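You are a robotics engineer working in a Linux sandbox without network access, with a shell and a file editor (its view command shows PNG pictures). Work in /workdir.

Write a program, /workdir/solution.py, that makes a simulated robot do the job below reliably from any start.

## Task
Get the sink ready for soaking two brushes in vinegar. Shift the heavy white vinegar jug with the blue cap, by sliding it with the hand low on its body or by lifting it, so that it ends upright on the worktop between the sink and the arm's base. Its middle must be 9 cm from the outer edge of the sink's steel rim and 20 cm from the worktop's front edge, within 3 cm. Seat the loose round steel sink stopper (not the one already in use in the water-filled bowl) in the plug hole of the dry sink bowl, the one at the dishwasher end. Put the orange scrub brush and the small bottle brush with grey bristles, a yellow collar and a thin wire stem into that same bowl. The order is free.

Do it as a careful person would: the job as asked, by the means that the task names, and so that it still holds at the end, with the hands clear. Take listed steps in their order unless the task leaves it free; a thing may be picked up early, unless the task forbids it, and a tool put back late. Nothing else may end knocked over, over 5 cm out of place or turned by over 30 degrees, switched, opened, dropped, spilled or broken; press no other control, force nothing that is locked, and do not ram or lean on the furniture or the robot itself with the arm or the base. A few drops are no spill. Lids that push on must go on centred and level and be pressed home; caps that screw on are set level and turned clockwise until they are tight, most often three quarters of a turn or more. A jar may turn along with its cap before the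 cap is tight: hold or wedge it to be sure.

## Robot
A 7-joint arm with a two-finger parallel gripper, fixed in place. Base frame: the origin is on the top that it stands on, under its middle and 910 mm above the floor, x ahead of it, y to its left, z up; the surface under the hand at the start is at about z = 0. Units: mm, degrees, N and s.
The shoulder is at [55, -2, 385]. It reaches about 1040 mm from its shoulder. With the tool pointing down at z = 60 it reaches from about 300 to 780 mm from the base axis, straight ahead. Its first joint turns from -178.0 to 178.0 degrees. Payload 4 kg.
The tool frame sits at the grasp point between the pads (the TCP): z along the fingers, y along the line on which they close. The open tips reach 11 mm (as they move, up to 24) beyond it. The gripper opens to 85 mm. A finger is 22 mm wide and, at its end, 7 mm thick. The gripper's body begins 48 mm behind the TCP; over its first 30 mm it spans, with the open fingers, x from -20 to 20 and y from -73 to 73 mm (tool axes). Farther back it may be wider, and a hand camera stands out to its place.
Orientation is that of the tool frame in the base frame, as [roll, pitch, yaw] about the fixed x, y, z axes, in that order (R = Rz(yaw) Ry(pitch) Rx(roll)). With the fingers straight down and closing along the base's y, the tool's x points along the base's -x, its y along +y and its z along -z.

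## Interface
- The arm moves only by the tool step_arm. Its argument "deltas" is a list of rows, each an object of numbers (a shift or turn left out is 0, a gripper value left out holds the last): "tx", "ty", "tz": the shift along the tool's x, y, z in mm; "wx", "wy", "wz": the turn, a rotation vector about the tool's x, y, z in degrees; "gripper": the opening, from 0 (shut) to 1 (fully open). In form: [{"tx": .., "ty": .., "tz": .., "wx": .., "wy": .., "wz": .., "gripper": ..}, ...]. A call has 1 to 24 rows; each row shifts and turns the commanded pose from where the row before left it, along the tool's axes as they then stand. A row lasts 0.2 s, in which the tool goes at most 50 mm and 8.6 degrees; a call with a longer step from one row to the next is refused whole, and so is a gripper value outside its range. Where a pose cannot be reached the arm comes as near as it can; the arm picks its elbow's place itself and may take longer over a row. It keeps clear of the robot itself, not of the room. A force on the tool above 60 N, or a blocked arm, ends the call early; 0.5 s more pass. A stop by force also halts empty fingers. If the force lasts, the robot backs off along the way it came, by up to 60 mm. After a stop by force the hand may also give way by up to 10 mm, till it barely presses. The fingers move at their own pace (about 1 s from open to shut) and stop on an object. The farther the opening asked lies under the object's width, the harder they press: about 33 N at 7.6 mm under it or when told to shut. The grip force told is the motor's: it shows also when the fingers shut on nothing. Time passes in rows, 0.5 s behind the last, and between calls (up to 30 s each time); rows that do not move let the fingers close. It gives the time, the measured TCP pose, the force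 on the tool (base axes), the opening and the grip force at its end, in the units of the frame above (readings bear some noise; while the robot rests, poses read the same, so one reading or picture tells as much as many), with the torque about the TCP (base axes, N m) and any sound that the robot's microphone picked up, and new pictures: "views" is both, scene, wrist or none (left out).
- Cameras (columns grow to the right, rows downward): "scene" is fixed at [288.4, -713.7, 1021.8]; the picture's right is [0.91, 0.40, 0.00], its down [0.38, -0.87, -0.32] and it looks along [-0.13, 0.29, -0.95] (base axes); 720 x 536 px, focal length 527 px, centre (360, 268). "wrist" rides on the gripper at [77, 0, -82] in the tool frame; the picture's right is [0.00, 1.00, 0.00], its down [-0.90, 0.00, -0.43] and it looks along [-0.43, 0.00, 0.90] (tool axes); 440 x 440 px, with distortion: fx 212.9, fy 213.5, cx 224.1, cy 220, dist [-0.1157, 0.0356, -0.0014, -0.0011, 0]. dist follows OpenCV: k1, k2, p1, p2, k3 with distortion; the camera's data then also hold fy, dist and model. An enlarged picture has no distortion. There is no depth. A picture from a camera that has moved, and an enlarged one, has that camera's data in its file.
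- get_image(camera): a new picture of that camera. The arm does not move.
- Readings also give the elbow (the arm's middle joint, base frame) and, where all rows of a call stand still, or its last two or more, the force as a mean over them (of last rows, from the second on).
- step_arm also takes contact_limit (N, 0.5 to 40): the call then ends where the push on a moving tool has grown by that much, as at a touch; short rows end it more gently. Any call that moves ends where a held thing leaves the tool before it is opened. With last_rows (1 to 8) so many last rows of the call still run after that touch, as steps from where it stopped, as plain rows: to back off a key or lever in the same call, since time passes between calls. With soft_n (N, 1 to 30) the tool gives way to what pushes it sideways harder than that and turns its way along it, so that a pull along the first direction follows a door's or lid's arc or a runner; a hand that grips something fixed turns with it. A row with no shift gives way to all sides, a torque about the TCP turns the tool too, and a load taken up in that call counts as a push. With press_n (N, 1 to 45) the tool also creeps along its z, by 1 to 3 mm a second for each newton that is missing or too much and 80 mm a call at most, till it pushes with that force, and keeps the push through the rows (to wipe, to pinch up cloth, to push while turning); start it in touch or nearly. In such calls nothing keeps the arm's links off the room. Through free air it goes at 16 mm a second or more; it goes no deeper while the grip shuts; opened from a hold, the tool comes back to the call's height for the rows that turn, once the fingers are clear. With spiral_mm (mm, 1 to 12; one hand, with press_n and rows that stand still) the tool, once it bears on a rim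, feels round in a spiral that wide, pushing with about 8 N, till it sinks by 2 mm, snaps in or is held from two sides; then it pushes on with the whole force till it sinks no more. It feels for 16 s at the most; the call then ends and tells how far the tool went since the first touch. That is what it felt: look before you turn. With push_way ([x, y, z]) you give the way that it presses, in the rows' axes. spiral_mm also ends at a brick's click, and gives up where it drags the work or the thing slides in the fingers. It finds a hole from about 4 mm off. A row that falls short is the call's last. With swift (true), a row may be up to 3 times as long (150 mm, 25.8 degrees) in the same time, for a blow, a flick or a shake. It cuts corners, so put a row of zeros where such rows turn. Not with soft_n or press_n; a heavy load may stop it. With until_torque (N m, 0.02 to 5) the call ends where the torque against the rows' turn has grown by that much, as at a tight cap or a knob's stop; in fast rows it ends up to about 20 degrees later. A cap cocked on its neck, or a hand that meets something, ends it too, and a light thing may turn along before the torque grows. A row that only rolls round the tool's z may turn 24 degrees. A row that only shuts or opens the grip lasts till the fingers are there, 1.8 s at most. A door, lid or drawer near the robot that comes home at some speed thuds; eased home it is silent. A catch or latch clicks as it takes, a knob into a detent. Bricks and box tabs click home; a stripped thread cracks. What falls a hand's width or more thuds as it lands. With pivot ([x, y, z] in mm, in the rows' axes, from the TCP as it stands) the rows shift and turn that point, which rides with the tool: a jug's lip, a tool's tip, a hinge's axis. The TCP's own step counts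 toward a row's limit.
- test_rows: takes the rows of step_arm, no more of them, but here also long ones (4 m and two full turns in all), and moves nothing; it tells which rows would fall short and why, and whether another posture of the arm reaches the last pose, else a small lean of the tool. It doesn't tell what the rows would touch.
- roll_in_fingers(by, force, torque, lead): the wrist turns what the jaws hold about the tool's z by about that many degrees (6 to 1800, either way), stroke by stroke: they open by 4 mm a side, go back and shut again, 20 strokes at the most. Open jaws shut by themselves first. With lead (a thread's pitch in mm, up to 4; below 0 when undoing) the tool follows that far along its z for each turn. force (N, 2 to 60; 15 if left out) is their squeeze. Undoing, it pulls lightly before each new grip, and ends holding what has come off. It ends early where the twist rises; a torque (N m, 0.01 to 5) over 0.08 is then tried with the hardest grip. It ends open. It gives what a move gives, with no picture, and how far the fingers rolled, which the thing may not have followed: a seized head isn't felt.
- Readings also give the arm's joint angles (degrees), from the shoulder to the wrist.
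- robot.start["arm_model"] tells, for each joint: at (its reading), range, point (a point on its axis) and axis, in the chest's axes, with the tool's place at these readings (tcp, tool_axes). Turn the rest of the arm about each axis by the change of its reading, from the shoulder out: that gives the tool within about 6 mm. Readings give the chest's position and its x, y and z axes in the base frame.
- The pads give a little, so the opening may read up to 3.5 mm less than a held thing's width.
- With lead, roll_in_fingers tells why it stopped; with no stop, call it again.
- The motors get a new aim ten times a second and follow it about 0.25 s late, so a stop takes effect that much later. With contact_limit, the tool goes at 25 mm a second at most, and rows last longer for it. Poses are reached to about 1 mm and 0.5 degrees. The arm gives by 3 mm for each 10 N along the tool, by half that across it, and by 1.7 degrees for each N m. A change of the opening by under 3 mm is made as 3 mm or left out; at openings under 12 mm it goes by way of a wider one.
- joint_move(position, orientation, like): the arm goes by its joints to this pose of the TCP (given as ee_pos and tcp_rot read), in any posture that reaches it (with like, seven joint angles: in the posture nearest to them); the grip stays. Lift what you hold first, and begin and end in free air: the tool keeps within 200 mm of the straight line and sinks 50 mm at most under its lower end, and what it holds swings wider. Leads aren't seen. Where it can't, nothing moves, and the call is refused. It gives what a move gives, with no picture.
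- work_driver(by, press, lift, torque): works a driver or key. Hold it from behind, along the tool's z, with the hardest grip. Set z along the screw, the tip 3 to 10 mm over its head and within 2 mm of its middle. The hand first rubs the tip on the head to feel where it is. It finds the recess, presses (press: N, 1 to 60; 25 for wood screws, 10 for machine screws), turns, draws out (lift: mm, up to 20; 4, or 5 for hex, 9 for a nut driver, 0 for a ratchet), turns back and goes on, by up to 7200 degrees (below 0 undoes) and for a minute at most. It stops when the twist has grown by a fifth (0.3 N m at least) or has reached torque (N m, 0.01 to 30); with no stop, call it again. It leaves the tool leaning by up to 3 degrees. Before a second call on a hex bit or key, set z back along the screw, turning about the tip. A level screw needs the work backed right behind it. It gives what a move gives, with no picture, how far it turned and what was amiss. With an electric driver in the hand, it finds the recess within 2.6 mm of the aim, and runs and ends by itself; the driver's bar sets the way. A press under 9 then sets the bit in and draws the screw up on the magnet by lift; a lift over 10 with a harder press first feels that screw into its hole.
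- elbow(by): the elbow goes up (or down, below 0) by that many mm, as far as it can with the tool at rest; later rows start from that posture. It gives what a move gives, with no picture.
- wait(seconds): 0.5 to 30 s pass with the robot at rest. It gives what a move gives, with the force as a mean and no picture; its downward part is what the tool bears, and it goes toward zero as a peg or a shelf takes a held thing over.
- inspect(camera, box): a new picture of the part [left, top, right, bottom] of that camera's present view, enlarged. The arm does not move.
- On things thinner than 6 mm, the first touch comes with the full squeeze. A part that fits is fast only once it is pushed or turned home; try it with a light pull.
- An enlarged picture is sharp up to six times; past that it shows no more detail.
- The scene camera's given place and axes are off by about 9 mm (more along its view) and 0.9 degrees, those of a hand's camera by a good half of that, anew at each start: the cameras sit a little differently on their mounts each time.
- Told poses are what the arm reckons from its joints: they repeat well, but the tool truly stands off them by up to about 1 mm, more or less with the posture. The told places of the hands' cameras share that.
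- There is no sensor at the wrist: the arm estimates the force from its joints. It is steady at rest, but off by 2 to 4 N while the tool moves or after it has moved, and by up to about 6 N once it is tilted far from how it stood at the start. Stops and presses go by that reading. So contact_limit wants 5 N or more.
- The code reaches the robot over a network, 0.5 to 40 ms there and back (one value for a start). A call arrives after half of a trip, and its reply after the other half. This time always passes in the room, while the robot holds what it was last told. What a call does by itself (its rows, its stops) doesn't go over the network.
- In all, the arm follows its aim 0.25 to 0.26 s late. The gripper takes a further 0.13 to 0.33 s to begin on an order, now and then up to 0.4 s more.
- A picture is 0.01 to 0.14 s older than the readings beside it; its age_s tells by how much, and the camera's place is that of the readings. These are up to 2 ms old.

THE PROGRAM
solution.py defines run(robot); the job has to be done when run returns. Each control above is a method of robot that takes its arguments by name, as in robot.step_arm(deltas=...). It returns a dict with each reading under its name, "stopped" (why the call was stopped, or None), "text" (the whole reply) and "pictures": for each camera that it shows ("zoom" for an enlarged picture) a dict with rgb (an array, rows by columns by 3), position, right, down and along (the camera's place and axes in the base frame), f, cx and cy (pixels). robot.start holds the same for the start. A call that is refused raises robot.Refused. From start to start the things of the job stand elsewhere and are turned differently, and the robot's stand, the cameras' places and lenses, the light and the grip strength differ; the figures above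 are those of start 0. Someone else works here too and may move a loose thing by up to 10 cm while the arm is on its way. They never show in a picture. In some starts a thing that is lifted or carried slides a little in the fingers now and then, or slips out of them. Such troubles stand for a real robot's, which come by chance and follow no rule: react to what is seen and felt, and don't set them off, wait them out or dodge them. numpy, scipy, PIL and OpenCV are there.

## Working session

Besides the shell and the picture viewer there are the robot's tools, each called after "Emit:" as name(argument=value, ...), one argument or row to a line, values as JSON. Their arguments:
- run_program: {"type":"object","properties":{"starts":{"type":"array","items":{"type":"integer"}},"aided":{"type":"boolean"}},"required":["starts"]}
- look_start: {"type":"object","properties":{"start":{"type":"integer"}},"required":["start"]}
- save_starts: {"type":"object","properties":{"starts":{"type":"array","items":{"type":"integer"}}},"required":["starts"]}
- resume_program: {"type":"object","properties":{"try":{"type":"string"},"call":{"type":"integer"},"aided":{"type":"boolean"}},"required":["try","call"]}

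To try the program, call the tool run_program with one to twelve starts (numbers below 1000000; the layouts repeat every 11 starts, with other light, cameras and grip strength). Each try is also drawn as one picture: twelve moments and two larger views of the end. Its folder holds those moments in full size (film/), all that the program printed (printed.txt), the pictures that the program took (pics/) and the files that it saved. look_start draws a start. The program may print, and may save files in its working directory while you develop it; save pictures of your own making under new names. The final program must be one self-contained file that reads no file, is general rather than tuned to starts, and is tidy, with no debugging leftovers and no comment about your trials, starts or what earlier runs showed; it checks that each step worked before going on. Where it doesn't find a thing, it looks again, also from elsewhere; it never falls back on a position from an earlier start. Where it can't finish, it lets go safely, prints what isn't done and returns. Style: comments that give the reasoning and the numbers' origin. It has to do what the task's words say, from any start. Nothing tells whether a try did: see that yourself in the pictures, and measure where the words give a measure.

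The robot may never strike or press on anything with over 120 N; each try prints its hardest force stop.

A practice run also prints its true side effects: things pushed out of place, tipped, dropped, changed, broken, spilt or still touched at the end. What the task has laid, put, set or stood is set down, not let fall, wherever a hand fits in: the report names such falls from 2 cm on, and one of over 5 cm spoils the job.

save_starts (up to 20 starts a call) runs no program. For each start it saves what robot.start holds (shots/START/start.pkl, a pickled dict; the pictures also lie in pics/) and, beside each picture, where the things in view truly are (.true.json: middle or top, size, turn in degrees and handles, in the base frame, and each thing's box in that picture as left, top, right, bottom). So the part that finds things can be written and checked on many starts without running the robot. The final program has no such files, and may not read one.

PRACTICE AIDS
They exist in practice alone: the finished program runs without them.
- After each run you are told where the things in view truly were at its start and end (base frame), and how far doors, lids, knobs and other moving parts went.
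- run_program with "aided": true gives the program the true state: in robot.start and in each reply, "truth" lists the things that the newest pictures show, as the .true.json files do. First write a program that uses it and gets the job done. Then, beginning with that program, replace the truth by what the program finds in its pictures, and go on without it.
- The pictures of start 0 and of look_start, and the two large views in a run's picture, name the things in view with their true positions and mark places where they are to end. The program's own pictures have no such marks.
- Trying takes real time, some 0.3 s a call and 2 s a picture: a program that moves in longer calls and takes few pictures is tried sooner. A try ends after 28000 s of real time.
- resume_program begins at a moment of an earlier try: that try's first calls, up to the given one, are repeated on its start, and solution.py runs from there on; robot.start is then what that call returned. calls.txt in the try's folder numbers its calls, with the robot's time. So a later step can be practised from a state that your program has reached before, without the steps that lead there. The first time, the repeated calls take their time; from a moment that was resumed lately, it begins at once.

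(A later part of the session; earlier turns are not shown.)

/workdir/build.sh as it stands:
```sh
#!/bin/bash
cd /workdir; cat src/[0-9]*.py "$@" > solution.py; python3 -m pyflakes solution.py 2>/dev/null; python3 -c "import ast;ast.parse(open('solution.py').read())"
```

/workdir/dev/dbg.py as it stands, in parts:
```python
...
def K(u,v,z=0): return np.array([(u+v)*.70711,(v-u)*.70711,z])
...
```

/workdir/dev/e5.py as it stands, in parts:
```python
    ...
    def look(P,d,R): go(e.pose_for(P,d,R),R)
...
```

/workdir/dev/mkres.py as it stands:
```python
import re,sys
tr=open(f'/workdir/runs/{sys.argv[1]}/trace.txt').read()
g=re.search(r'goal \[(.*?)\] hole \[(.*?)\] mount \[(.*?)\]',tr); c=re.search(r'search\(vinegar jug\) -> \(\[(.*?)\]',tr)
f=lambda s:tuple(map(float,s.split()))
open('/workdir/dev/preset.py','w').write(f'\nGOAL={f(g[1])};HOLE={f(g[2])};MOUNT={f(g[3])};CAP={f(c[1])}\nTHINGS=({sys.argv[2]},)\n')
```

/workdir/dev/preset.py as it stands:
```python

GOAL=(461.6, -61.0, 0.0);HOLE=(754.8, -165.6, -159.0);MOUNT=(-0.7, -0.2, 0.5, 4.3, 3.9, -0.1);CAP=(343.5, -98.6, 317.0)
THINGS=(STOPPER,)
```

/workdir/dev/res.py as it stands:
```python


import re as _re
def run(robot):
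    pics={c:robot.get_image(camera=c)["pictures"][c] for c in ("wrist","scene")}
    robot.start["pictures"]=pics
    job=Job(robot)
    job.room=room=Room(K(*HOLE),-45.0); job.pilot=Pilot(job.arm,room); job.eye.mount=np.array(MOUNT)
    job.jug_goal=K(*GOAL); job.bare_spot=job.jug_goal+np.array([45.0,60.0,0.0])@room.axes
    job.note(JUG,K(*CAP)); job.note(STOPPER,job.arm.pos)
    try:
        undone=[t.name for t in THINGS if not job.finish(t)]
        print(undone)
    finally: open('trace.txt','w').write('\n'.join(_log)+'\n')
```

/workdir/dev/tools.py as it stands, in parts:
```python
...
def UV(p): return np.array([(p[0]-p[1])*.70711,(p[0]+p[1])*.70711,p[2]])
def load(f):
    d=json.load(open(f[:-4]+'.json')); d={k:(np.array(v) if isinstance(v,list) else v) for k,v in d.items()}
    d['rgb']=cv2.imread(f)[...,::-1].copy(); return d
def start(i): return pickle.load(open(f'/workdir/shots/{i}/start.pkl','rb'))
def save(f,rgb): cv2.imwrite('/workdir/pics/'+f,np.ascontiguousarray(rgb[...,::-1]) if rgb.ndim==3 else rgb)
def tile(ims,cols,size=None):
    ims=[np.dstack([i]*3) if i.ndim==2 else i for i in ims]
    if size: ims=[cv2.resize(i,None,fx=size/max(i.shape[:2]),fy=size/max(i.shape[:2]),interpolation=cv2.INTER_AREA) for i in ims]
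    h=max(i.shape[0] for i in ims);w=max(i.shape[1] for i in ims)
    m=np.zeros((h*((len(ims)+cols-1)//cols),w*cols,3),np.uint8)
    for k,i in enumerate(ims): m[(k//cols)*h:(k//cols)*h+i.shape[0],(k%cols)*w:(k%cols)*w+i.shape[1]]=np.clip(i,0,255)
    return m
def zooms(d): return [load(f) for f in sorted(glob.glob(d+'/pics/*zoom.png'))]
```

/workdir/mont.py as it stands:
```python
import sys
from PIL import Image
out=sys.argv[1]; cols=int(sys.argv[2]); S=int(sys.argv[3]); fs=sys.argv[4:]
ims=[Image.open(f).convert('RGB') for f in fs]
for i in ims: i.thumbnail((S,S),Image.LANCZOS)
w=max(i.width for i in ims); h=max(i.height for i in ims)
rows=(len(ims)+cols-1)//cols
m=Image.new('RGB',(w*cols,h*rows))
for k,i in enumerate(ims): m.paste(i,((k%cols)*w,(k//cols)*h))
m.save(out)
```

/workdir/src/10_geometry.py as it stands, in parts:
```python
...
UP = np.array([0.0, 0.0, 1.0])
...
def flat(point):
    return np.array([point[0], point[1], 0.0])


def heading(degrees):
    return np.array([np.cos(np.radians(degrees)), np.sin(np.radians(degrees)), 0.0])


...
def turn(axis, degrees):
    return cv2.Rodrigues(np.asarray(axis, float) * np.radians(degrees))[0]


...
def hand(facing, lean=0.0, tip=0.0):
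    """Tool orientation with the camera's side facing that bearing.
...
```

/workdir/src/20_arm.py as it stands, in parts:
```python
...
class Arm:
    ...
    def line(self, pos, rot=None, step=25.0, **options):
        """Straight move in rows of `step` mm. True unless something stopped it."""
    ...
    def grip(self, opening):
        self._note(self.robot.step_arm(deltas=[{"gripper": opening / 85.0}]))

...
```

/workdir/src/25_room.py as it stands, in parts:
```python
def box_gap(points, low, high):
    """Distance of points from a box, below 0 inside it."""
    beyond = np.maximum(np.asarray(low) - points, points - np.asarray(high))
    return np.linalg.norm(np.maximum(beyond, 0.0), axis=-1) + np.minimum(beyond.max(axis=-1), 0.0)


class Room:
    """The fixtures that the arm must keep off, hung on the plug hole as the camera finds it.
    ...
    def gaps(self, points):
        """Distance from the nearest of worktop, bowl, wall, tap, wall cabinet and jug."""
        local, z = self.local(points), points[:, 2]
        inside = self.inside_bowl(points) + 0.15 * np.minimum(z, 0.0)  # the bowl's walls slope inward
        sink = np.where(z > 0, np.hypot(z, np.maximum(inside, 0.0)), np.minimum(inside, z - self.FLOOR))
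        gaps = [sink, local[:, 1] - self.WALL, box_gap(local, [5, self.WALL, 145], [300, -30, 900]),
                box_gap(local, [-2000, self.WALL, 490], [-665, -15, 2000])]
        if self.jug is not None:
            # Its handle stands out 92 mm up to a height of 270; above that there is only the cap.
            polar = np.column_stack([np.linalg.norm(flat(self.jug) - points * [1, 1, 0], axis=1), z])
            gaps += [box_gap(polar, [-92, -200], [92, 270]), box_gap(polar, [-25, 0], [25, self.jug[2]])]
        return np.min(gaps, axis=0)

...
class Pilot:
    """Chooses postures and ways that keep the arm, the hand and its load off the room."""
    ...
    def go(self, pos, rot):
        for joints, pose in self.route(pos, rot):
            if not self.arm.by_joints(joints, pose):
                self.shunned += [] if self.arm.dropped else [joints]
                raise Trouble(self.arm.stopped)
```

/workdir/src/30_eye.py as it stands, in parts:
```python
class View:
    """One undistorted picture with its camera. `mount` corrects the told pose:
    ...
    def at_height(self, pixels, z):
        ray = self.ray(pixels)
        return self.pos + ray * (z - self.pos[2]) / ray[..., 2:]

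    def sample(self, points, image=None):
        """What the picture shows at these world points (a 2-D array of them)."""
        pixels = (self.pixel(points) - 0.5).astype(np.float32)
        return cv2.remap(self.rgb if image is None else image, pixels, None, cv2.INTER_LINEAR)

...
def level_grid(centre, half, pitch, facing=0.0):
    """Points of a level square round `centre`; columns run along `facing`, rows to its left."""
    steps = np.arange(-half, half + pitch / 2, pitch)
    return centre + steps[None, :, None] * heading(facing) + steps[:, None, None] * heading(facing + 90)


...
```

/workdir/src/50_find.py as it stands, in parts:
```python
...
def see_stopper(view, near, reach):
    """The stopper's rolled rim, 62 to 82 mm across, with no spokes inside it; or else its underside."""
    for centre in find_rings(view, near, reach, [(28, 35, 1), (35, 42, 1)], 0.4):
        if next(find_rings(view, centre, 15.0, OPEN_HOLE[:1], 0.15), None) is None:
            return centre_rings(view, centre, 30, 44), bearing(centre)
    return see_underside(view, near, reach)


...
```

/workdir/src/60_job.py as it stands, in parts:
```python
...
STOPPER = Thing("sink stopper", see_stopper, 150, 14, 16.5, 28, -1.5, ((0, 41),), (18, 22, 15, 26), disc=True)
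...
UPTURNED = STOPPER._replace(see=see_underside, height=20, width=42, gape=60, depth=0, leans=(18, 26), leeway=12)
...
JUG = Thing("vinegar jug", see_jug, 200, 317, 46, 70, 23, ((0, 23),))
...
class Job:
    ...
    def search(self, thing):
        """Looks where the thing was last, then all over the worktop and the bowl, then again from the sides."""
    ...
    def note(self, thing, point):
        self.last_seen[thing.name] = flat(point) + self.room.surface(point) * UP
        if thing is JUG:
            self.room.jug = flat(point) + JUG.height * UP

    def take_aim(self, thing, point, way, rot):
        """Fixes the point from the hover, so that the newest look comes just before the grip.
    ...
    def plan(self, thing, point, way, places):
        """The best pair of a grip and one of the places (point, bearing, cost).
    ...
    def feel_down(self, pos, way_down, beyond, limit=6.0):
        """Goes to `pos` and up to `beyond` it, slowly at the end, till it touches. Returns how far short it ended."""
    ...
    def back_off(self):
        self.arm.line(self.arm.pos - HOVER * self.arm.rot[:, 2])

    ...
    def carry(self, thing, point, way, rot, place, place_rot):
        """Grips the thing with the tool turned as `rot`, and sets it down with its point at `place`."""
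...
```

View /workdir/pics/up.png

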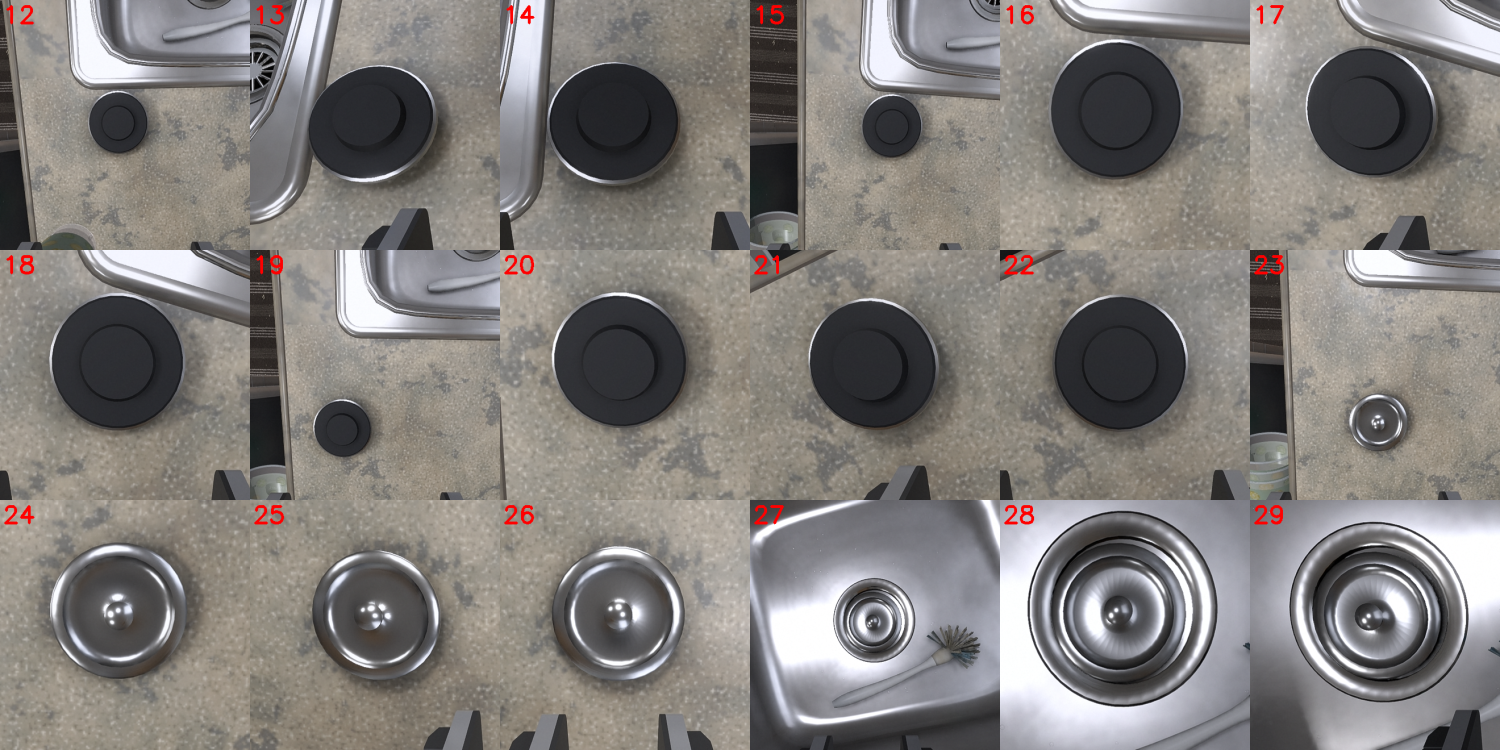

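```bash
cd /workdir; python3 - <<'EOF'
import json,glob,numpy as np
P=set()
for f in glob.glob('/workdir/shots/*/pics/*scene*.true.json'):
    d=json.load(open(f)); d=d if isinstance(d,list) else d.get('things',d)
    for t in d:
        if 'cup' in t['name']: P.add((t['name'],tuple(np.round(t['middle']).tolist()),tuple(np.round(t['size']).tolist())))
print(sorted(P))
def sub(path, old, new):
    s=open(path).read(); assert s.count(old)==1,(path,old,s.count(old)); open(path,'w').write(s.replace(old,new))
sub('src/25_room.py','''                box_gap(local, [-2000, self.WALL, 490], [-665, -15, 2000])]
''','''                box_gap(local, [-2000, self.WALL, 490], [-665, -15, 2000]),
                box_gap(local, [-460, 215, 0], [-405, 330, 210]) - 40.0]
''')
sub('src/25_room.py','"""Distance from the nearest of worktop, bowl, wall, tap, wall cabinet and jug."""','"""Distance from the nearest of worktop, bowl, wall, tap, wall cabinet, stack of cups and jug."""')
EOF
cat > dev/flip.py <<'EOF'


def run(robot):
    pics={c:robot.get_image(camera=c)["pictures"][c] for c in ("wrist","scene")}
    robot.start["pictures"]=pics
    job=Job(robot); arm=job.arm
    job.room=room=Room(K(*HOLE),-45.0); job.pilot=Pilot(job.arm,room); job.eye.mount=np.array(MOUNT)
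    job.jug_goal=K(*GOAL); job.bare_spot=job.jug_goal+np.array([45.0,60.0,0.0])@room.axes
    job.note(JUG,K(*CAP)); job.note(STOPPER,K(520,-280,0))
    try:
        p,w=job.search(STOPPER)
        job.carry(STOPPER,p,w,*job.plan(STOPPER,p,w,[(job.bare_spot+14*UP,w,0.)]))
        p,w=job.search(STOPPER)
        job.carry(STOPPER,p,w,hand(-135,50),job.bare_spot+41*UP-20*room.axes[1],hand(-135,56)@turn([0,0,1],180))
        job.search(STOPPER)
    finally: open('trace.txt','w').write('\n'.join(_log)+'\n')
EOF
python3 dev/mkres.py 024_start37 STOPPER; ./build.sh dev/dbg.py dev/preset.py dev/flip.py; awk '{printf "%s:%s ",$1,$4}' runs/024_start37/calls.txt | cut -d' ' -f20-45; head -5 runs/024_start37/trace.txt
```

```text
20:inspect 21:joint_move 22:joint_move 23:inspect 24:joint_move 25:joint_move 26:joint_move 27:inspect 28:joint_move 29:joint_move 30:inspect 31:joint_move 32:inspect 33:joint_move 34:joint_move 35:inspect 36:step_arm 37:joint_move 38:joint_move 39:inspect 40:joint_move 41:joint_move 42:inspect 43:step_arm 44:step_arm 45:step_arm
find_sink() -> Room [ 748.5 -168.2 -159. ] -45.5  cpu4
search(vinegar jug) -> ([ 322.5 -119.7  317. ], 120.0)  cpu0
survey() -> None goal [463.5 -58.7   0. ] hole [ 754.5 -165.7 -159. ] mount [ 0.7 -0.1 -0.8 -1.2  4.4 -1.9] cpu12
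search(sink stopper) -> ([ 506.8 -230.9   14. ], 0.0)  cpu0
plan(sink stopper) -> (hand(-24,18,-0), [ 746.5 -163.9 -136.8], hand(-57,18,-0))  cpu0Traceback (most recent call last):
  File "<stdin>", line 6, in <module>
KeyError: 'middle'
```

```bash
cd /workdir; python3 - <<'EOF'
import json,glob,numpy as np
P=set()
for f in glob.glob('/workdir/shots/*/pics/*scene*.true.json'):
    d=json.load(open(f)); d=d if isinstance(d,list) else d.get('things',d)
    for t in d:
        if 'cup' in t['name'] and 'middle' in t: P.add((t['name'],tuple(np.round(t['middle']).tolist()),tuple(np.round(t['size']).tolist())))
print(sorted(P)[:12])
def sub(path, old, new):
    s=open(path).read(); assert s.count(old)==1,(path,old,s.count(old)); open(path,'w').write(s.replace(old,new))
sub('src/25_room.py','''                box_gap(local, [-2000, self.WALL, 490], [-665, -15, 2000])]
''','''                box_gap(local, [-2000, self.WALL, 490], [-665, -15, 2000]),
                box_gap(local, [-447, 225, 0], [-417, 255, 200]) - 50.0]
''')
sub('src/25_room.py','"""Distance from the nearest of worktop, bowl, wall, tap, wall cabinet and jug."""','"""Distance from the nearest of worktop, bowl, wall, tap, wall cabinet, stack of cups and jug."""')
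EOF
./build.sh dev/dbg.py dev/preset.py dev/flip.py
```

```text
[]
```

Emit:
resume_program(
  try="024_start37",
  call=30,
)

```text
start 37: the program ran to its end; ended at 161 s after 46 calls; force stops 0; side effects: stopper right tipped; picture: runs/029_start37/film.png
truly, at the start (base frame, mm): cleaning vinegar jug middle [135.0, -292.0, 157.0], turned 130.0 degrees; sink-side worktop top [293.0, -364.0, 0.0], turned 135.0 degrees; sink stopper middle [194.0, -522.0, 14.0], turned 37.0 degrees; right plug hole top [416.0, -650.0, -176.0], turned 135.0 degrees; bottle brush middle [45.0, -542.0, 15.0], turned 126.0 degrees; right sink bowl top [411.0, -672.0, -159.0], turned 135.0 degrees; scrub brush middle [25.0, -584.0, 27.0], turned 135.0 degrees; rinse aid cap middle [-36.0, -573.0, 121.0], turned 135.0 degrees; rinse aid bottle middle [-36.0, -573.0, 72.0], turned 135.0 degrees; vinegar jug cap middle [145.0, -311.0, 309.0], turned 130.0 degrees; spray bottle trigger middle [-278.0, -236.0, 225.0], turned to -0.0 degrees (shut 0.0, open 20.0); dish brush middle [11.0, -680.0, 123.0], turned -45.0 degrees; golf ball middle [8.0, -617.0, 39.0], turned 135.0 degrees; sink caddy middle [-5.0, -610.0, 48.0], turned 135.0 degrees; crumpled plastic wrap middle [101.0, -476.0, 19.0]; caddy drip tray middle [-4.0, -608.0, 2.0], turned 135.0 degrees
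truly, at the end (base frame, mm): cleaning vinegar jug middle [135.0, -292.0, 157.0], turned 130.0 degrees; sink-side worktop top [293.0, -364.0, 0.0], turned 135.0 degrees; sink stopper middle [375.0, -342.0, 14.0], turned 52.0 degrees; right plug hole top [416.0, -650.0, -176.0], turned 135.0 degrees; bottle brush middle [45.0, -542.0, 15.0], turned 126.0 degrees; right sink bowl top [411.0, -672.0, -159.0], turned 135.0 degrees; scrub brush middle [25.0, -584.0, 27.0], turned 135.0 degrees; vinegar jug cap middle [145.0, -311.0, 309.0], turned 130.0 degrees; big plastic cup middle [280.0, -175.0, 142.0], turned 180.0 degrees; big plastic cup middle [280.0, -175.0, 122.0], turned 112.0 degrees; big plastic cup middle [280.0, -175.0, 103.0], turned 135.0 degrees; crumpled plastic wrap middle [101.0, -476.0, 19.0]; pull-down spray head middle [401.0, -726.0, 198.0], slid to -0.0 (shut 0.0, open 60.0)
truly, parts that move: spray bottle trigger turns from 0 (shut) to 20 (open) degrees: -0 at the start, -0 to -0 on the way, -0 at the end; pull-down spray head slides from 0 (shut) to 60 (open) mm: -0 at the start, -0 to -0 on the way, -0 at the end; soap dispenser pump slides from 0 (shut) to 14 (open) mm: -0 at the start, -0 to -0 on the way, -0 at the end
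```

```bash
cd /workdir; cut -c1-170 runs/029_start37/trace.txt; tail -1 runs/029_start37/calls.txt; python3 mont.py pics/m.png 3 300 $(ls runs/029_start37/pics/*zoom.png | tail -3)
```

```text
search(sink stopper) -> ([ 506.4 -232.    14. ], -69.9)  cpu1
plan(sink stopper) -> (hand(-130,18,-0), [508.5   1.3  14. ], hand(-130,18,-0))  cpu0
take_aim(sink stopper) -> ([ 506.1 -231.2   14. ], -69.7)  cpu2
feel_down([ 505.8 -227.9   39.2]) -> -0.3 F[-0.2  2.5 -0.4] w27.6 el[377. -66. 616.] cpu0
  shut w16.8 at [ 505.4 -227.1   39.8]
feel_down([508.1   5.3  39.8]) -> -0.1 F[-1.1  0.8  1.8] w16.8 el[381. 108. 625.] cpu0
search(sink stopper) -> ([511.1   0.1  14. ], -45.0)  cpu1
take_aim(sink stopper) -> ([509.8   2.6  14. ], -44.6)  cpu2
feel_down([509.8  14.3  38.9]) -> -3.7 F[-0.1  2.1  1. ] w28.3 el[393. 228. 526.] cpu0
  shut w16.4 at [510.   11.5  37.1]
feel_down([508.5   6.   43.2]) -> 0.4 F[ 0.1  2.7 -1.3] w16.4 el[398. 232. 506.] cpu0
search(sink stopper) -> ([506.1  22.8  14. ], -42.6)  cpu0
76 160.7 s inspect
```

View /workdir/pics/m.png

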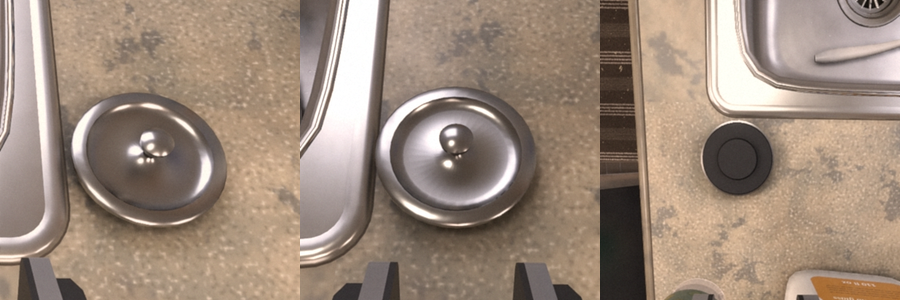

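```bash
cd /workdir; ./build.sh dev/dbg.py dev/preset.py dev/res.py
```

```text
(no output)
```

Emit:
resume_program(
  try="029_start37",
  call=76,
)

```text
start 37: the program ran to its end; ended at 365 s after 137 calls; force stops 0; side effects: stopper right tipped; picture: runs/030_start37/film.png
truly, at the start (base frame, mm): cleaning vinegar jug middle [135.0, -292.0, 157.0], turned 130.0 degrees; sink-side worktop top [293.0, -364.0, 0.0], turned 135.0 degrees; sink stopper middle [194.0, -522.0, 14.0], turned 37.0 degrees; right plug hole top [416.0, -650.0, -176.0], turned 135.0 degrees; bottle brush middle [45.0, -542.0, 15.0], turned 126.0 degrees; right sink bowl top [411.0, -672.0, -159.0], turned 135.0 degrees; scrub brush middle [25.0, -584.0, 27.0], turned 135.0 degrees; rinse aid cap middle [-36.0, -573.0, 121.0], turned 135.0 degrees; rinse aid bottle middle [-36.0, -573.0, 72.0], turned 135.0 degrees; vinegar jug cap middle [145.0, -311.0, 309.0], turned 130.0 degrees; spray bottle trigger middle [-278.0, -236.0, 225.0], turned to -0.0 degrees (shut 0.0, open 20.0); dish brush middle [11.0, -680.0, 123.0], turned -45.0 degrees; golf ball middle [8.0, -617.0, 39.0], turned 135.0 degrees; sink caddy middle [-5.0, -610.0, 48.0], turned 135.0 degrees; crumpled plastic wrap middle [101.0, -476.0, 19.0]; caddy drip tray middle [-4.0, -608.0, 2.0], turned 135.0 degrees
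truly, at the end (base frame, mm): cleaning vinegar jug middle [135.0, -292.0, 157.0], turned 130.0 degrees; sink-side worktop top [293.0, -364.0, 0.0], turned 135.0 degrees; sink stopper middle [332.0, -260.0, 14.0], turned 10.0 degrees; right plug hole top [416.0, -650.0, -176.0], turned 135.0 degrees; bottle brush middle [45.0, -542.0, 15.0], turned 126.0 degrees; right sink bowl top [411.0, -672.0, -159.0], turned 135.0 degrees; scrub brush middle [25.0, -584.0, 27.0], turned 135.0 degrees; vinegar jug cap middle [145.0, -311.0, 309.0], turned 130.0 degrees; big plastic cup middle [280.0, -175.0, 142.0], turned 180.0 degrees; big plastic cup middle [280.0, -175.0, 122.0], turned 112.0 degrees; big plastic cup middle [280.0, -175.0, 103.0], turned 135.0 degrees; crumpled plastic wrap middle [101.0, -476.0, 19.0]
truly, parts that move: spray bottle trigger turns from 0 (shut) to 20 (open) degrees: -0 at the start, -0 to -0 on the way, -0 at the end; pull-down spray head slides from 0 (shut) to 60 (open) mm: -0 at the start, -0 to -0 on the way, -0 at the end; soap dispenser pump slides from 0 (shut) to 14 (open) mm: -0 at the start, -0 to -0 on the way, -0 at the end
The sink stopper: the fingers did not get round it.
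The sink stopper: it lies out of the hand's reach.
The sink stopper: it lies out of the hand's reach.
The sink stopper: it lies out of the hand's reach.
The sink stopper: it lies out of the hand's reach.
The sink stopper: it lies out of the hand's reach.
The sink stopper: it lies out of the hand's reach.
The sink stopper: it lies out of the hand's reach.
['sink stopper']
```

```bash
cd /workdir; cut -c1-170 runs/030_start37/trace.txt
```

```text
search(sink stopper) -> ([507.4  24.1  14. ], -42.5)  cpu1
take_aim(sink stopper) -> ([506.4  23.4  20. ], -42.4)  cpu1
feel_down([504.9  24.8  41.2]) -> 1.5 F[-0.1 -0.3  1.3] w59.8 el[363. 141. 639.] cpu0
  shut w41.3 at [506.   26.4  46.1]
feel_down([508.5  -9.   44.1]) -> 2.5 F[1.4 1.  0.2] w41.3 el[370. -47. 634.] cpu0
search(sink stopper) -> ([507.7   8.8  20. ], -44.0)  cpu0
take_aim(sink stopper) -> ([508.1  10.5  20. ], -43.8)  cpu1
feel_down([508.1  17.7  42.2]) -> -7.5 F[0.  2.1 0.4] w59.8 el[390. 216. 546.] cpu0
  shut w0.0 at [508.9  12.5  37.2]
turn_over([507.4  24.1  14. ]) !! the fingers did not get round it 
search(sink stopper) -> ([417.1  50.9  14. ], -38.0)  cpu1
search(vinegar jug) -> ([ 322.8 -117.3  317. ], 124.0)  cpu0
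put_jug_aside(sink stopper) !! it lies out of the hand's reach 
search(sink stopper) -> ([419.   50.7  14. ], -38.2)  cpu1
search(vinegar jug) -> ([ 322.4 -117.4  317. ], 124.0)  cpu0
put_jug_aside(sink stopper) !! it lies out of the hand's reach 
search(sink stopper) -> ([418.6  50.6  14. ], -38.2)  cpu0
search(vinegar jug) -> ([ 322.4 -117.4  317. ], 124.0)  cpu0
put_jug_aside(sink stopper) !! it lies out of the hand's reach 
search(sink stopper) -> ([419.  51.  14.], -38.0)  cpu1
search(vinegar jug) -> ([ 322.7 -117.8  317. ], 124.0)  cpu0
put_jug_aside(sink stopper) !! it lies out of the hand's reach 
search(sink stopper) -> ([418.8  50.2  14. ], -38.1)  cpu1
search(vinegar jug) -> ([ 322.6 -117.4  317. ], 124.0)  cpu0
put_jug_aside(sink stopper) !! it lies out of the hand's reach 
search(sink stopper) -> ([418.7  50.8  14. ], -38.4)  cpu1
search(vinegar jug) -> ([ 322.6 -117.4  317. ], 124.0)  cpu0
put_jug_aside(sink stopper) !! it lies out of the hand's reach 
search(sink stopper) -> ([418.5  50.7  14. ], -38.0)  cpu1
search(vinegar jug) -> ([ 322.5 -117.5  317. ], 124.0)  cpu0
put_jug_aside(sink stopper) !! it lies out of the hand's reach 
search(sink stopper) -> ([418.5  50.4  14. ], -38.4)  cpu1
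```

```bash
cd /workdir/dev; cat > t31.py <<'EOF'
from tools import *
exec(open('preset.py').read().split('THINGS')[0])
Z=[View(z,np.array(MOUNT)) for z in zooms('/workdir/runs/'+sys.argv[1])]
ims=[]
for k in map(int,sys.argv[2:]):
    v=Z[k]; s=see_stopper(v,v.at_height([220,220],20),60.)
    if s:
        im=v.sample(level_grid(s[0],55,0.3,-45))[::-1].copy(); im=np.clip(im.astype(float)*1.6,0,255); ims.append(im); print(k,UV(s[0]),UV(v.pos))
save('up.png',tile(ims,4))
EOF
python3 t31.py 030_start37 1 2 3 4 5 6 7 8 9
```

```text
2 [506.5  23.8  20. ] [448.4   6.1 436.8]
3 [507.4  24.   20. ] [448.8   5.8 436.7]
4 [505.9  21.9  20. ] [575.  101.  271.7]
5 [506.4  23.4  20. ] [507.   26.5 272.6]
6 [507.3   8.8  20. ] [506.4  -6.7 443.2]
7 [507.    9.2  20. ] [609.2 123.8 253.2]
8 [508.1  10.5  20. ] [509.2 124.3 254. ]
```

View /workdir/pics/up.png

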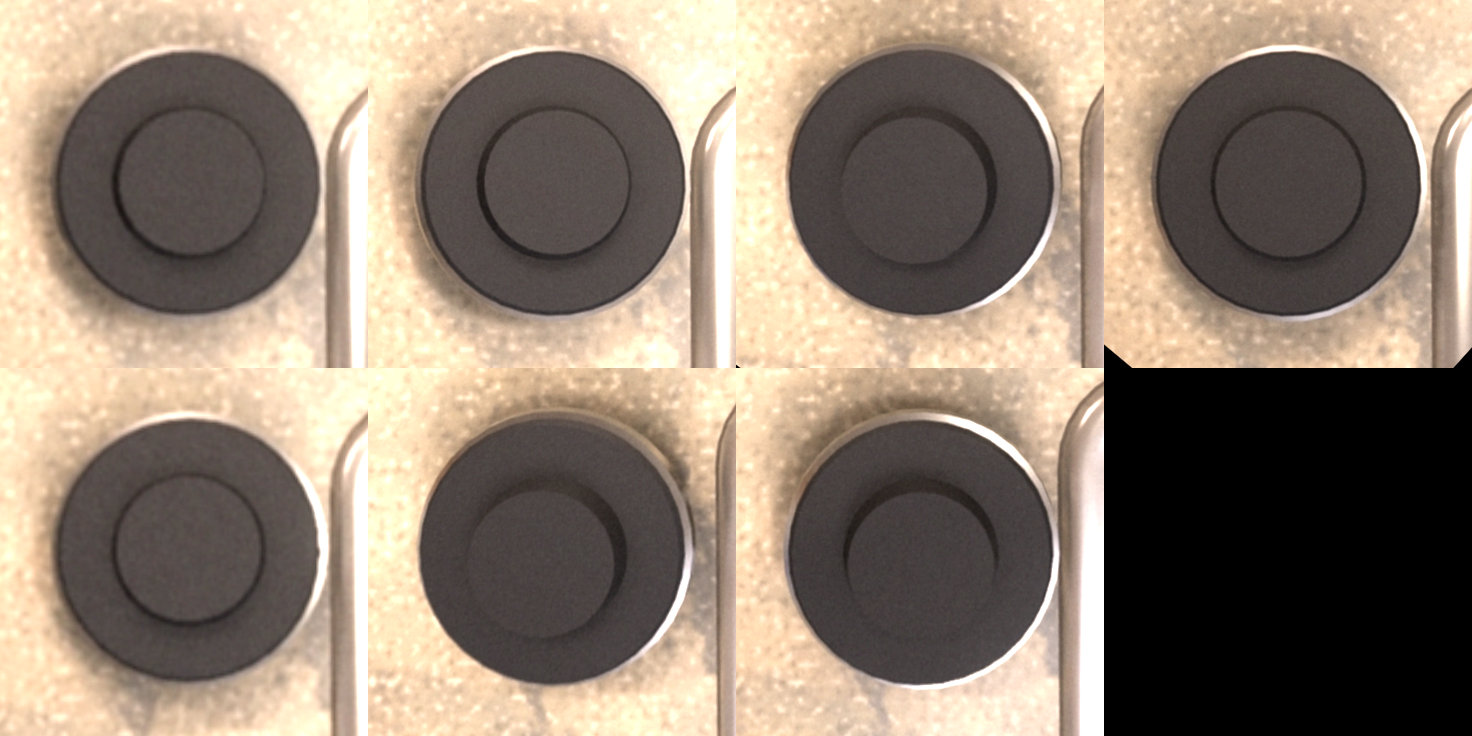

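```bash
cd /workdir; python3 - <<'EOF'
import json,glob
for f in sorted(glob.glob('/workdir/shots/*/pics/*.true.json'))[:6]:
    d=json.load(open(f)); d=d if isinstance(d,list) else d.get('things',d)
    for t in d:
        if 'stopper' in t['name'] or 'cup' in t['name']: print(t)
EOF
cat > dev/rim.py <<'EOF'


def run(robot):
    pics={c:robot.get_image(camera=c)["pictures"][c] for c in ("wrist","scene")}
    robot.start["pictures"]=pics
    job=Job(robot); arm=job.arm
    job.room=room=Room(K(*HOLE),-45.0); job.pilot=Pilot(job.arm,room); job.eye.mount=np.array(MOUNT)
    job.jug_goal=K(*GOAL); job.bare_spot=job.jug_goal+np.array([35.0,60.0,0.0])@room.axes
    job.note(JUG,K(*CAP)); job.note(STOPPER,K(505,20,0))
    try:
        p,w=job.search(UPTURNED)
        rot=hand(-135,45); arm.grip(85)
        p,_=job.take_aim(UPTURNED,p,w,rot)
        pos=flat(p)+19*UP+OFF*rot[:,1]
        arm.line(pos-45*heading(-135),contact_limit=10); job.eye.look()
        arm.line(pos,step=3,contact_limit=8); job.eye.look()
        arm.grip(0); job.eye.look()
        arm.line(arm.pos+90*UP,step=12); job.eye.look()
        r2=hand(-135,60)@turn([0,0,1],180); q=job.bare_spot+41*UP-20*room.axes[1]
        job.pilot.go(q+80*UP,r2); job.eye.look()
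        job.feel_down(q,-UP,10.)
        arm.grip(85); job.eye.look(); job.back_off()
        job.search(STOPPER)
    finally: open('trace.txt','w').write('\n'.join(_log)+'\n')
OFF=0
EOF
./build.sh dev/dbg.py dev/preset.py dev/rim.py
```

```text
{'name': 'sink stopper', 'centre': [139.0, -603.0, 14.0], 'size': [82.0, 82.0, 28.0], 'yaw': 135.0, 'tilt': 0, 'foot_top_z': [0.0, 28.0], 'handles': [[139.0, -603.0, 25.0]], 'box': [294, 351, 337, 395]}
{'name': 'sink stopper', 'centre': [139.0, -603.0, 14.0], 'size': [82.0, 82.0, 28.0], 'yaw': 135.0, 'tilt': 0, 'foot_top_z': [0.0, 28.0], 'handles': [[139.0, -603.0, 25.0]], 'box': [91, 292, 104, 309]}
{'name': 'sink stopper', 'centre': [179.0, -548.0, 14.0], 'size': [82.0, 82.0, 28.0], 'yaw': -39.0, 'tilt': 0, 'foot_top_z': [0.0, 28.0], 'handles': [[179.0, -548.0, 25.0]], 'box': [319, 288, 354, 322]}
{'name': 'sink stopper', 'centre': [179.0, -548.0, 14.0], 'size': [82.0, 82.0, 28.0], 'yaw': -39.0, 'tilt': 0, 'foot_top_z': [0.0, 28.0], 'handles': [[179.0, -548.0, 25.0]], 'box': [170, 270, 200, 293]}
{'name': 'sink stopper', 'centre': [139.0, -603.0, 14.0], 'size': [82.0, 82.0, 28.0], 'yaw': 135.0, 'tilt': 0, 'foot_top_z': [0.0, 28.0], 'handles': [[139.0, -603.0, 25.0]], 'box': [286, 313, 323, 351]}
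{'name': 'sink stopper', 'centre': [139.0, -603.0, 14.0], 'size': [82.0, 82.0, 28.0], 'yaw': 135.0, 'tilt': 0, 'foot_top_z': [0.0, 28.0], 'handles': [[139.0, -603.0, 25.0]], 'box': [127, 150, 172, 194]}
```

Emit:
resume_program(
  try="029_start37",
  call=76,
)

```text
start 37: the program ran to its end; ended at 211 s after 29 calls; force stops 0; side effects: none; picture: runs/031_start37/film.png
truly, at the start (base frame, mm): cleaning vinegar jug middle [135.0, -292.0, 157.0], turned 130.0 degrees; sink-side worktop top [293.0, -364.0, 0.0], turned 135.0 degrees; sink stopper middle [194.0, -522.0, 14.0], turned 37.0 degrees; right plug hole top [416.0, -650.0, -176.0], turned 135.0 degrees; bottle brush middle [45.0, -542.0, 15.0], turned 126.0 degrees; right sink bowl top [411.0, -672.0, -159.0], turned 135.0 degrees; scrub brush middle [25.0, -584.0, 27.0], turned 135.0 degrees; rinse aid cap middle [-36.0, -573.0, 121.0], turned 135.0 degrees; rinse aid bottle middle [-36.0, -573.0, 72.0], turned 135.0 degrees; vinegar jug cap middle [145.0, -311.0, 309.0], turned 130.0 degrees; spray bottle trigger middle [-278.0, -236.0, 225.0], turned to -0.0 degrees (shut 0.0, open 20.0); dish brush middle [11.0, -680.0, 123.0], turned -45.0 degrees; golf ball middle [8.0, -617.0, 39.0], turned 135.0 degrees; sink caddy middle [-5.0, -610.0, 48.0], turned 135.0 degrees; crumpled plastic wrap middle [101.0, -476.0, 19.0]; caddy drip tray middle [-4.0, -608.0, 2.0], turned 135.0 degrees
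truly, at the end (base frame, mm): cleaning vinegar jug middle [135.0, -292.0, 157.0], turned 130.0 degrees; sink-side worktop top [293.0, -364.0, 0.0], turned 135.0 degrees; sink stopper middle [368.0, -354.0, 14.0], turned 34.0 degrees; right plug hole top [416.0, -650.0, -176.0], turned 135.0 degrees; bottle brush middle [45.0, -542.0, 15.0], turned 126.0 degrees; right sink bowl top [411.0, -672.0, -159.0], turned 135.0 degrees; scrub brush middle [25.0, -584.0, 27.0], turned 135.0 degrees; vinegar jug cap middle [145.0, -311.0, 309.0], turned 130.0 degrees; big plastic cup middle [280.0, -175.0, 142.0], turned 180.0 degrees; big plastic cup middle [280.0, -175.0, 122.0], turned 112.0 degrees; big plastic cup middle [280.0, -175.0, 103.0], turned 135.0 degrees; crumpled plastic wrap middle [101.0, -476.0, 19.0]
truly, parts that move: spray bottle trigger turns from 0 (shut) to 20 (open) degrees: -0 at the start, -0 to -0 on the way, -0 at the end; pull-down spray head slides from 0 (shut) to 60 (open) mm: -0 at the start, -0 to -0 on the way, -0 at the end; soap dispenser pump slides from 0 (shut) to 14 (open) mm: -0 at the start, -0 to -0 on the way, -0 at the end
```

```bash
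cd /workdir; cut -c1-170 runs/031_start37/trace.txt; python3 mont.py pics/m.png 4 330 $(ls runs/031_start37/pics/*zoom.png | tail -8)
```

```text
search(sink stopper) -> ([506.6  22.8  20. ], -42.4)  cpu0
take_aim(sink stopper) -> ([506.6  24.6  20. ], -42.2)  cpu1
  shut w81.5 at [506.1  25.5  19.6]
feel_down([498.5 -18.7  41. ]) -> 1.7 F[0.1 2.8 2. ] w81.5 el[410. 213. 498.] cpu0
search(sink stopper) -> ([512.1  10.1  14. ], -43.9)  cpu1
```

View /workdir/pics/m.png

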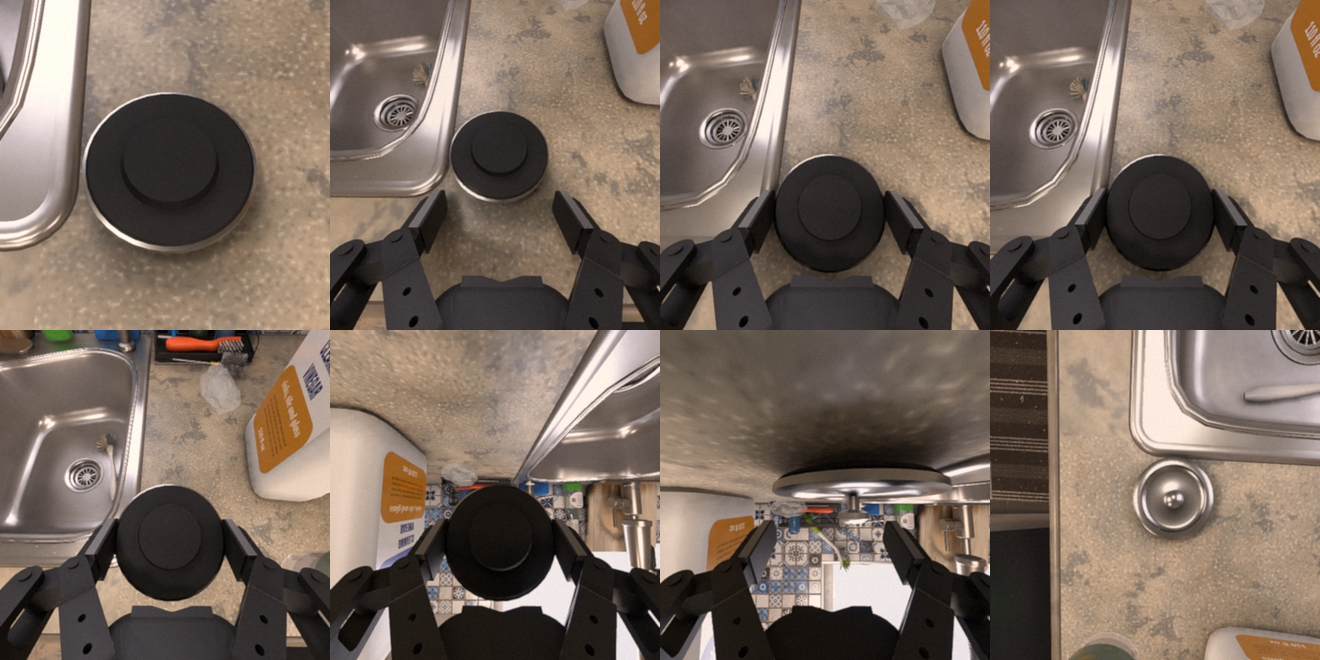

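```bash
cd /workdir; sed -i 's/^OFF=0/OFF=4.5/; s/hand(-135,45)/hand(-135,50)/; s/hand(-135,60)/hand(-135,54)/; s/19\*UP/20*UP/' dev/rim.py; ./build.sh dev/dbg.py dev/preset.py dev/rim.py
```

```text
(no output)
```

Emit:
resume_program(
  try="029_start37",
  call=76,
)

```text
start 37: the program ran to its end; ended at 212 s after 30 calls; force stops 0; side effects: none; picture: runs/032_start37/film.png
truly, at the start (base frame, mm): cleaning vinegar jug middle [135.0, -292.0, 157.0], turned 130.0 degrees; sink-side worktop top [293.0, -364.0, 0.0], turned 135.0 degrees; sink stopper middle [194.0, -522.0, 14.0], turned 37.0 degrees; right plug hole top [416.0, -650.0, -176.0], turned 135.0 degrees; bottle brush middle [45.0, -542.0, 15.0], turned 126.0 degrees; right sink bowl top [411.0, -672.0, -159.0], turned 135.0 degrees; scrub brush middle [25.0, -584.0, 27.0], turned 135.0 degrees; rinse aid cap middle [-36.0, -573.0, 121.0], turned 135.0 degrees; rinse aid bottle middle [-36.0, -573.0, 72.0], turned 135.0 degrees; vinegar jug cap middle [145.0, -311.0, 309.0], turned 130.0 degrees; spray bottle trigger middle [-278.0, -236.0, 225.0], turned to -0.0 degrees (shut 0.0, open 20.0); dish brush middle [11.0, -680.0, 123.0], turned -45.0 degrees; golf ball middle [8.0, -617.0, 39.0], turned 135.0 degrees; sink caddy middle [-5.0, -610.0, 48.0], turned 135.0 degrees; crumpled plastic wrap middle [101.0, -476.0, 19.0]; caddy drip tray middle [-4.0, -608.0, 2.0], turned 135.0 degrees
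truly, at the end (base frame, mm): cleaning vinegar jug middle [135.0, -292.0, 157.0], turned 130.0 degrees; sink-side worktop top [293.0, -364.0, 0.0], turned 135.0 degrees; sink stopper middle [363.0, -342.0, 14.0], turned 55.0 degrees; right plug hole top [416.0, -650.0, -176.0], turned 135.0 degrees; bottle brush middle [45.0, -542.0, 15.0], turned 126.0 degrees; right sink bowl top [411.0, -672.0, -159.0], turned 135.0 degrees; scrub brush middle [25.0, -584.0, 27.0], turned 135.0 degrees; vinegar jug cap middle [145.0, -311.0, 309.0], turned 130.0 degrees; big plastic cup middle [280.0, -175.0, 142.0], turned 180.0 degrees; big plastic cup middle [280.0, -175.0, 122.0], turned 112.0 degrees; big plastic cup middle [280.0, -175.0, 103.0], turned 135.0 degrees; crumpled plastic wrap middle [101.0, -476.0, 19.0]
truly, parts that move: spray bottle trigger turns from 0 (shut) to 20 (open) degrees: -0 at the start, -0 to -0 on the way, -0 at the end; pull-down spray head slides from 0 (shut) to 60 (open) mm: -0 at the start, -0 to -0 on the way, -0 at the end; soap dispenser pump slides from 0 (shut) to 14 (open) mm: -0 at the start, -0 to -0 on the way, -0 at the end
```

```bash
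cd /workdir; cut -c1-170 runs/032_start37/trace.txt; python3 mont.py pics/m.png 7 220 $(ls runs/032_start37/pics/*zoom.png | tail -7)
```

```text
search(sink stopper) -> ([506.5  22.8  20. ], -42.4)  cpu0
take_aim(sink stopper) -> ([506.6  24.9  20. ], -42.2)  cpu1
  shut w80.8 at [501.6  25.4  19.5]
feel_down([498.5 -18.7  41. ]) -> 2.4 F[ 0.6  2.5 -1.3] w80.8 el[409. 197. 524.] cpu0
search(sink stopper) -> ([500.4  14.7  14. ], -43.3)  cpu1
```

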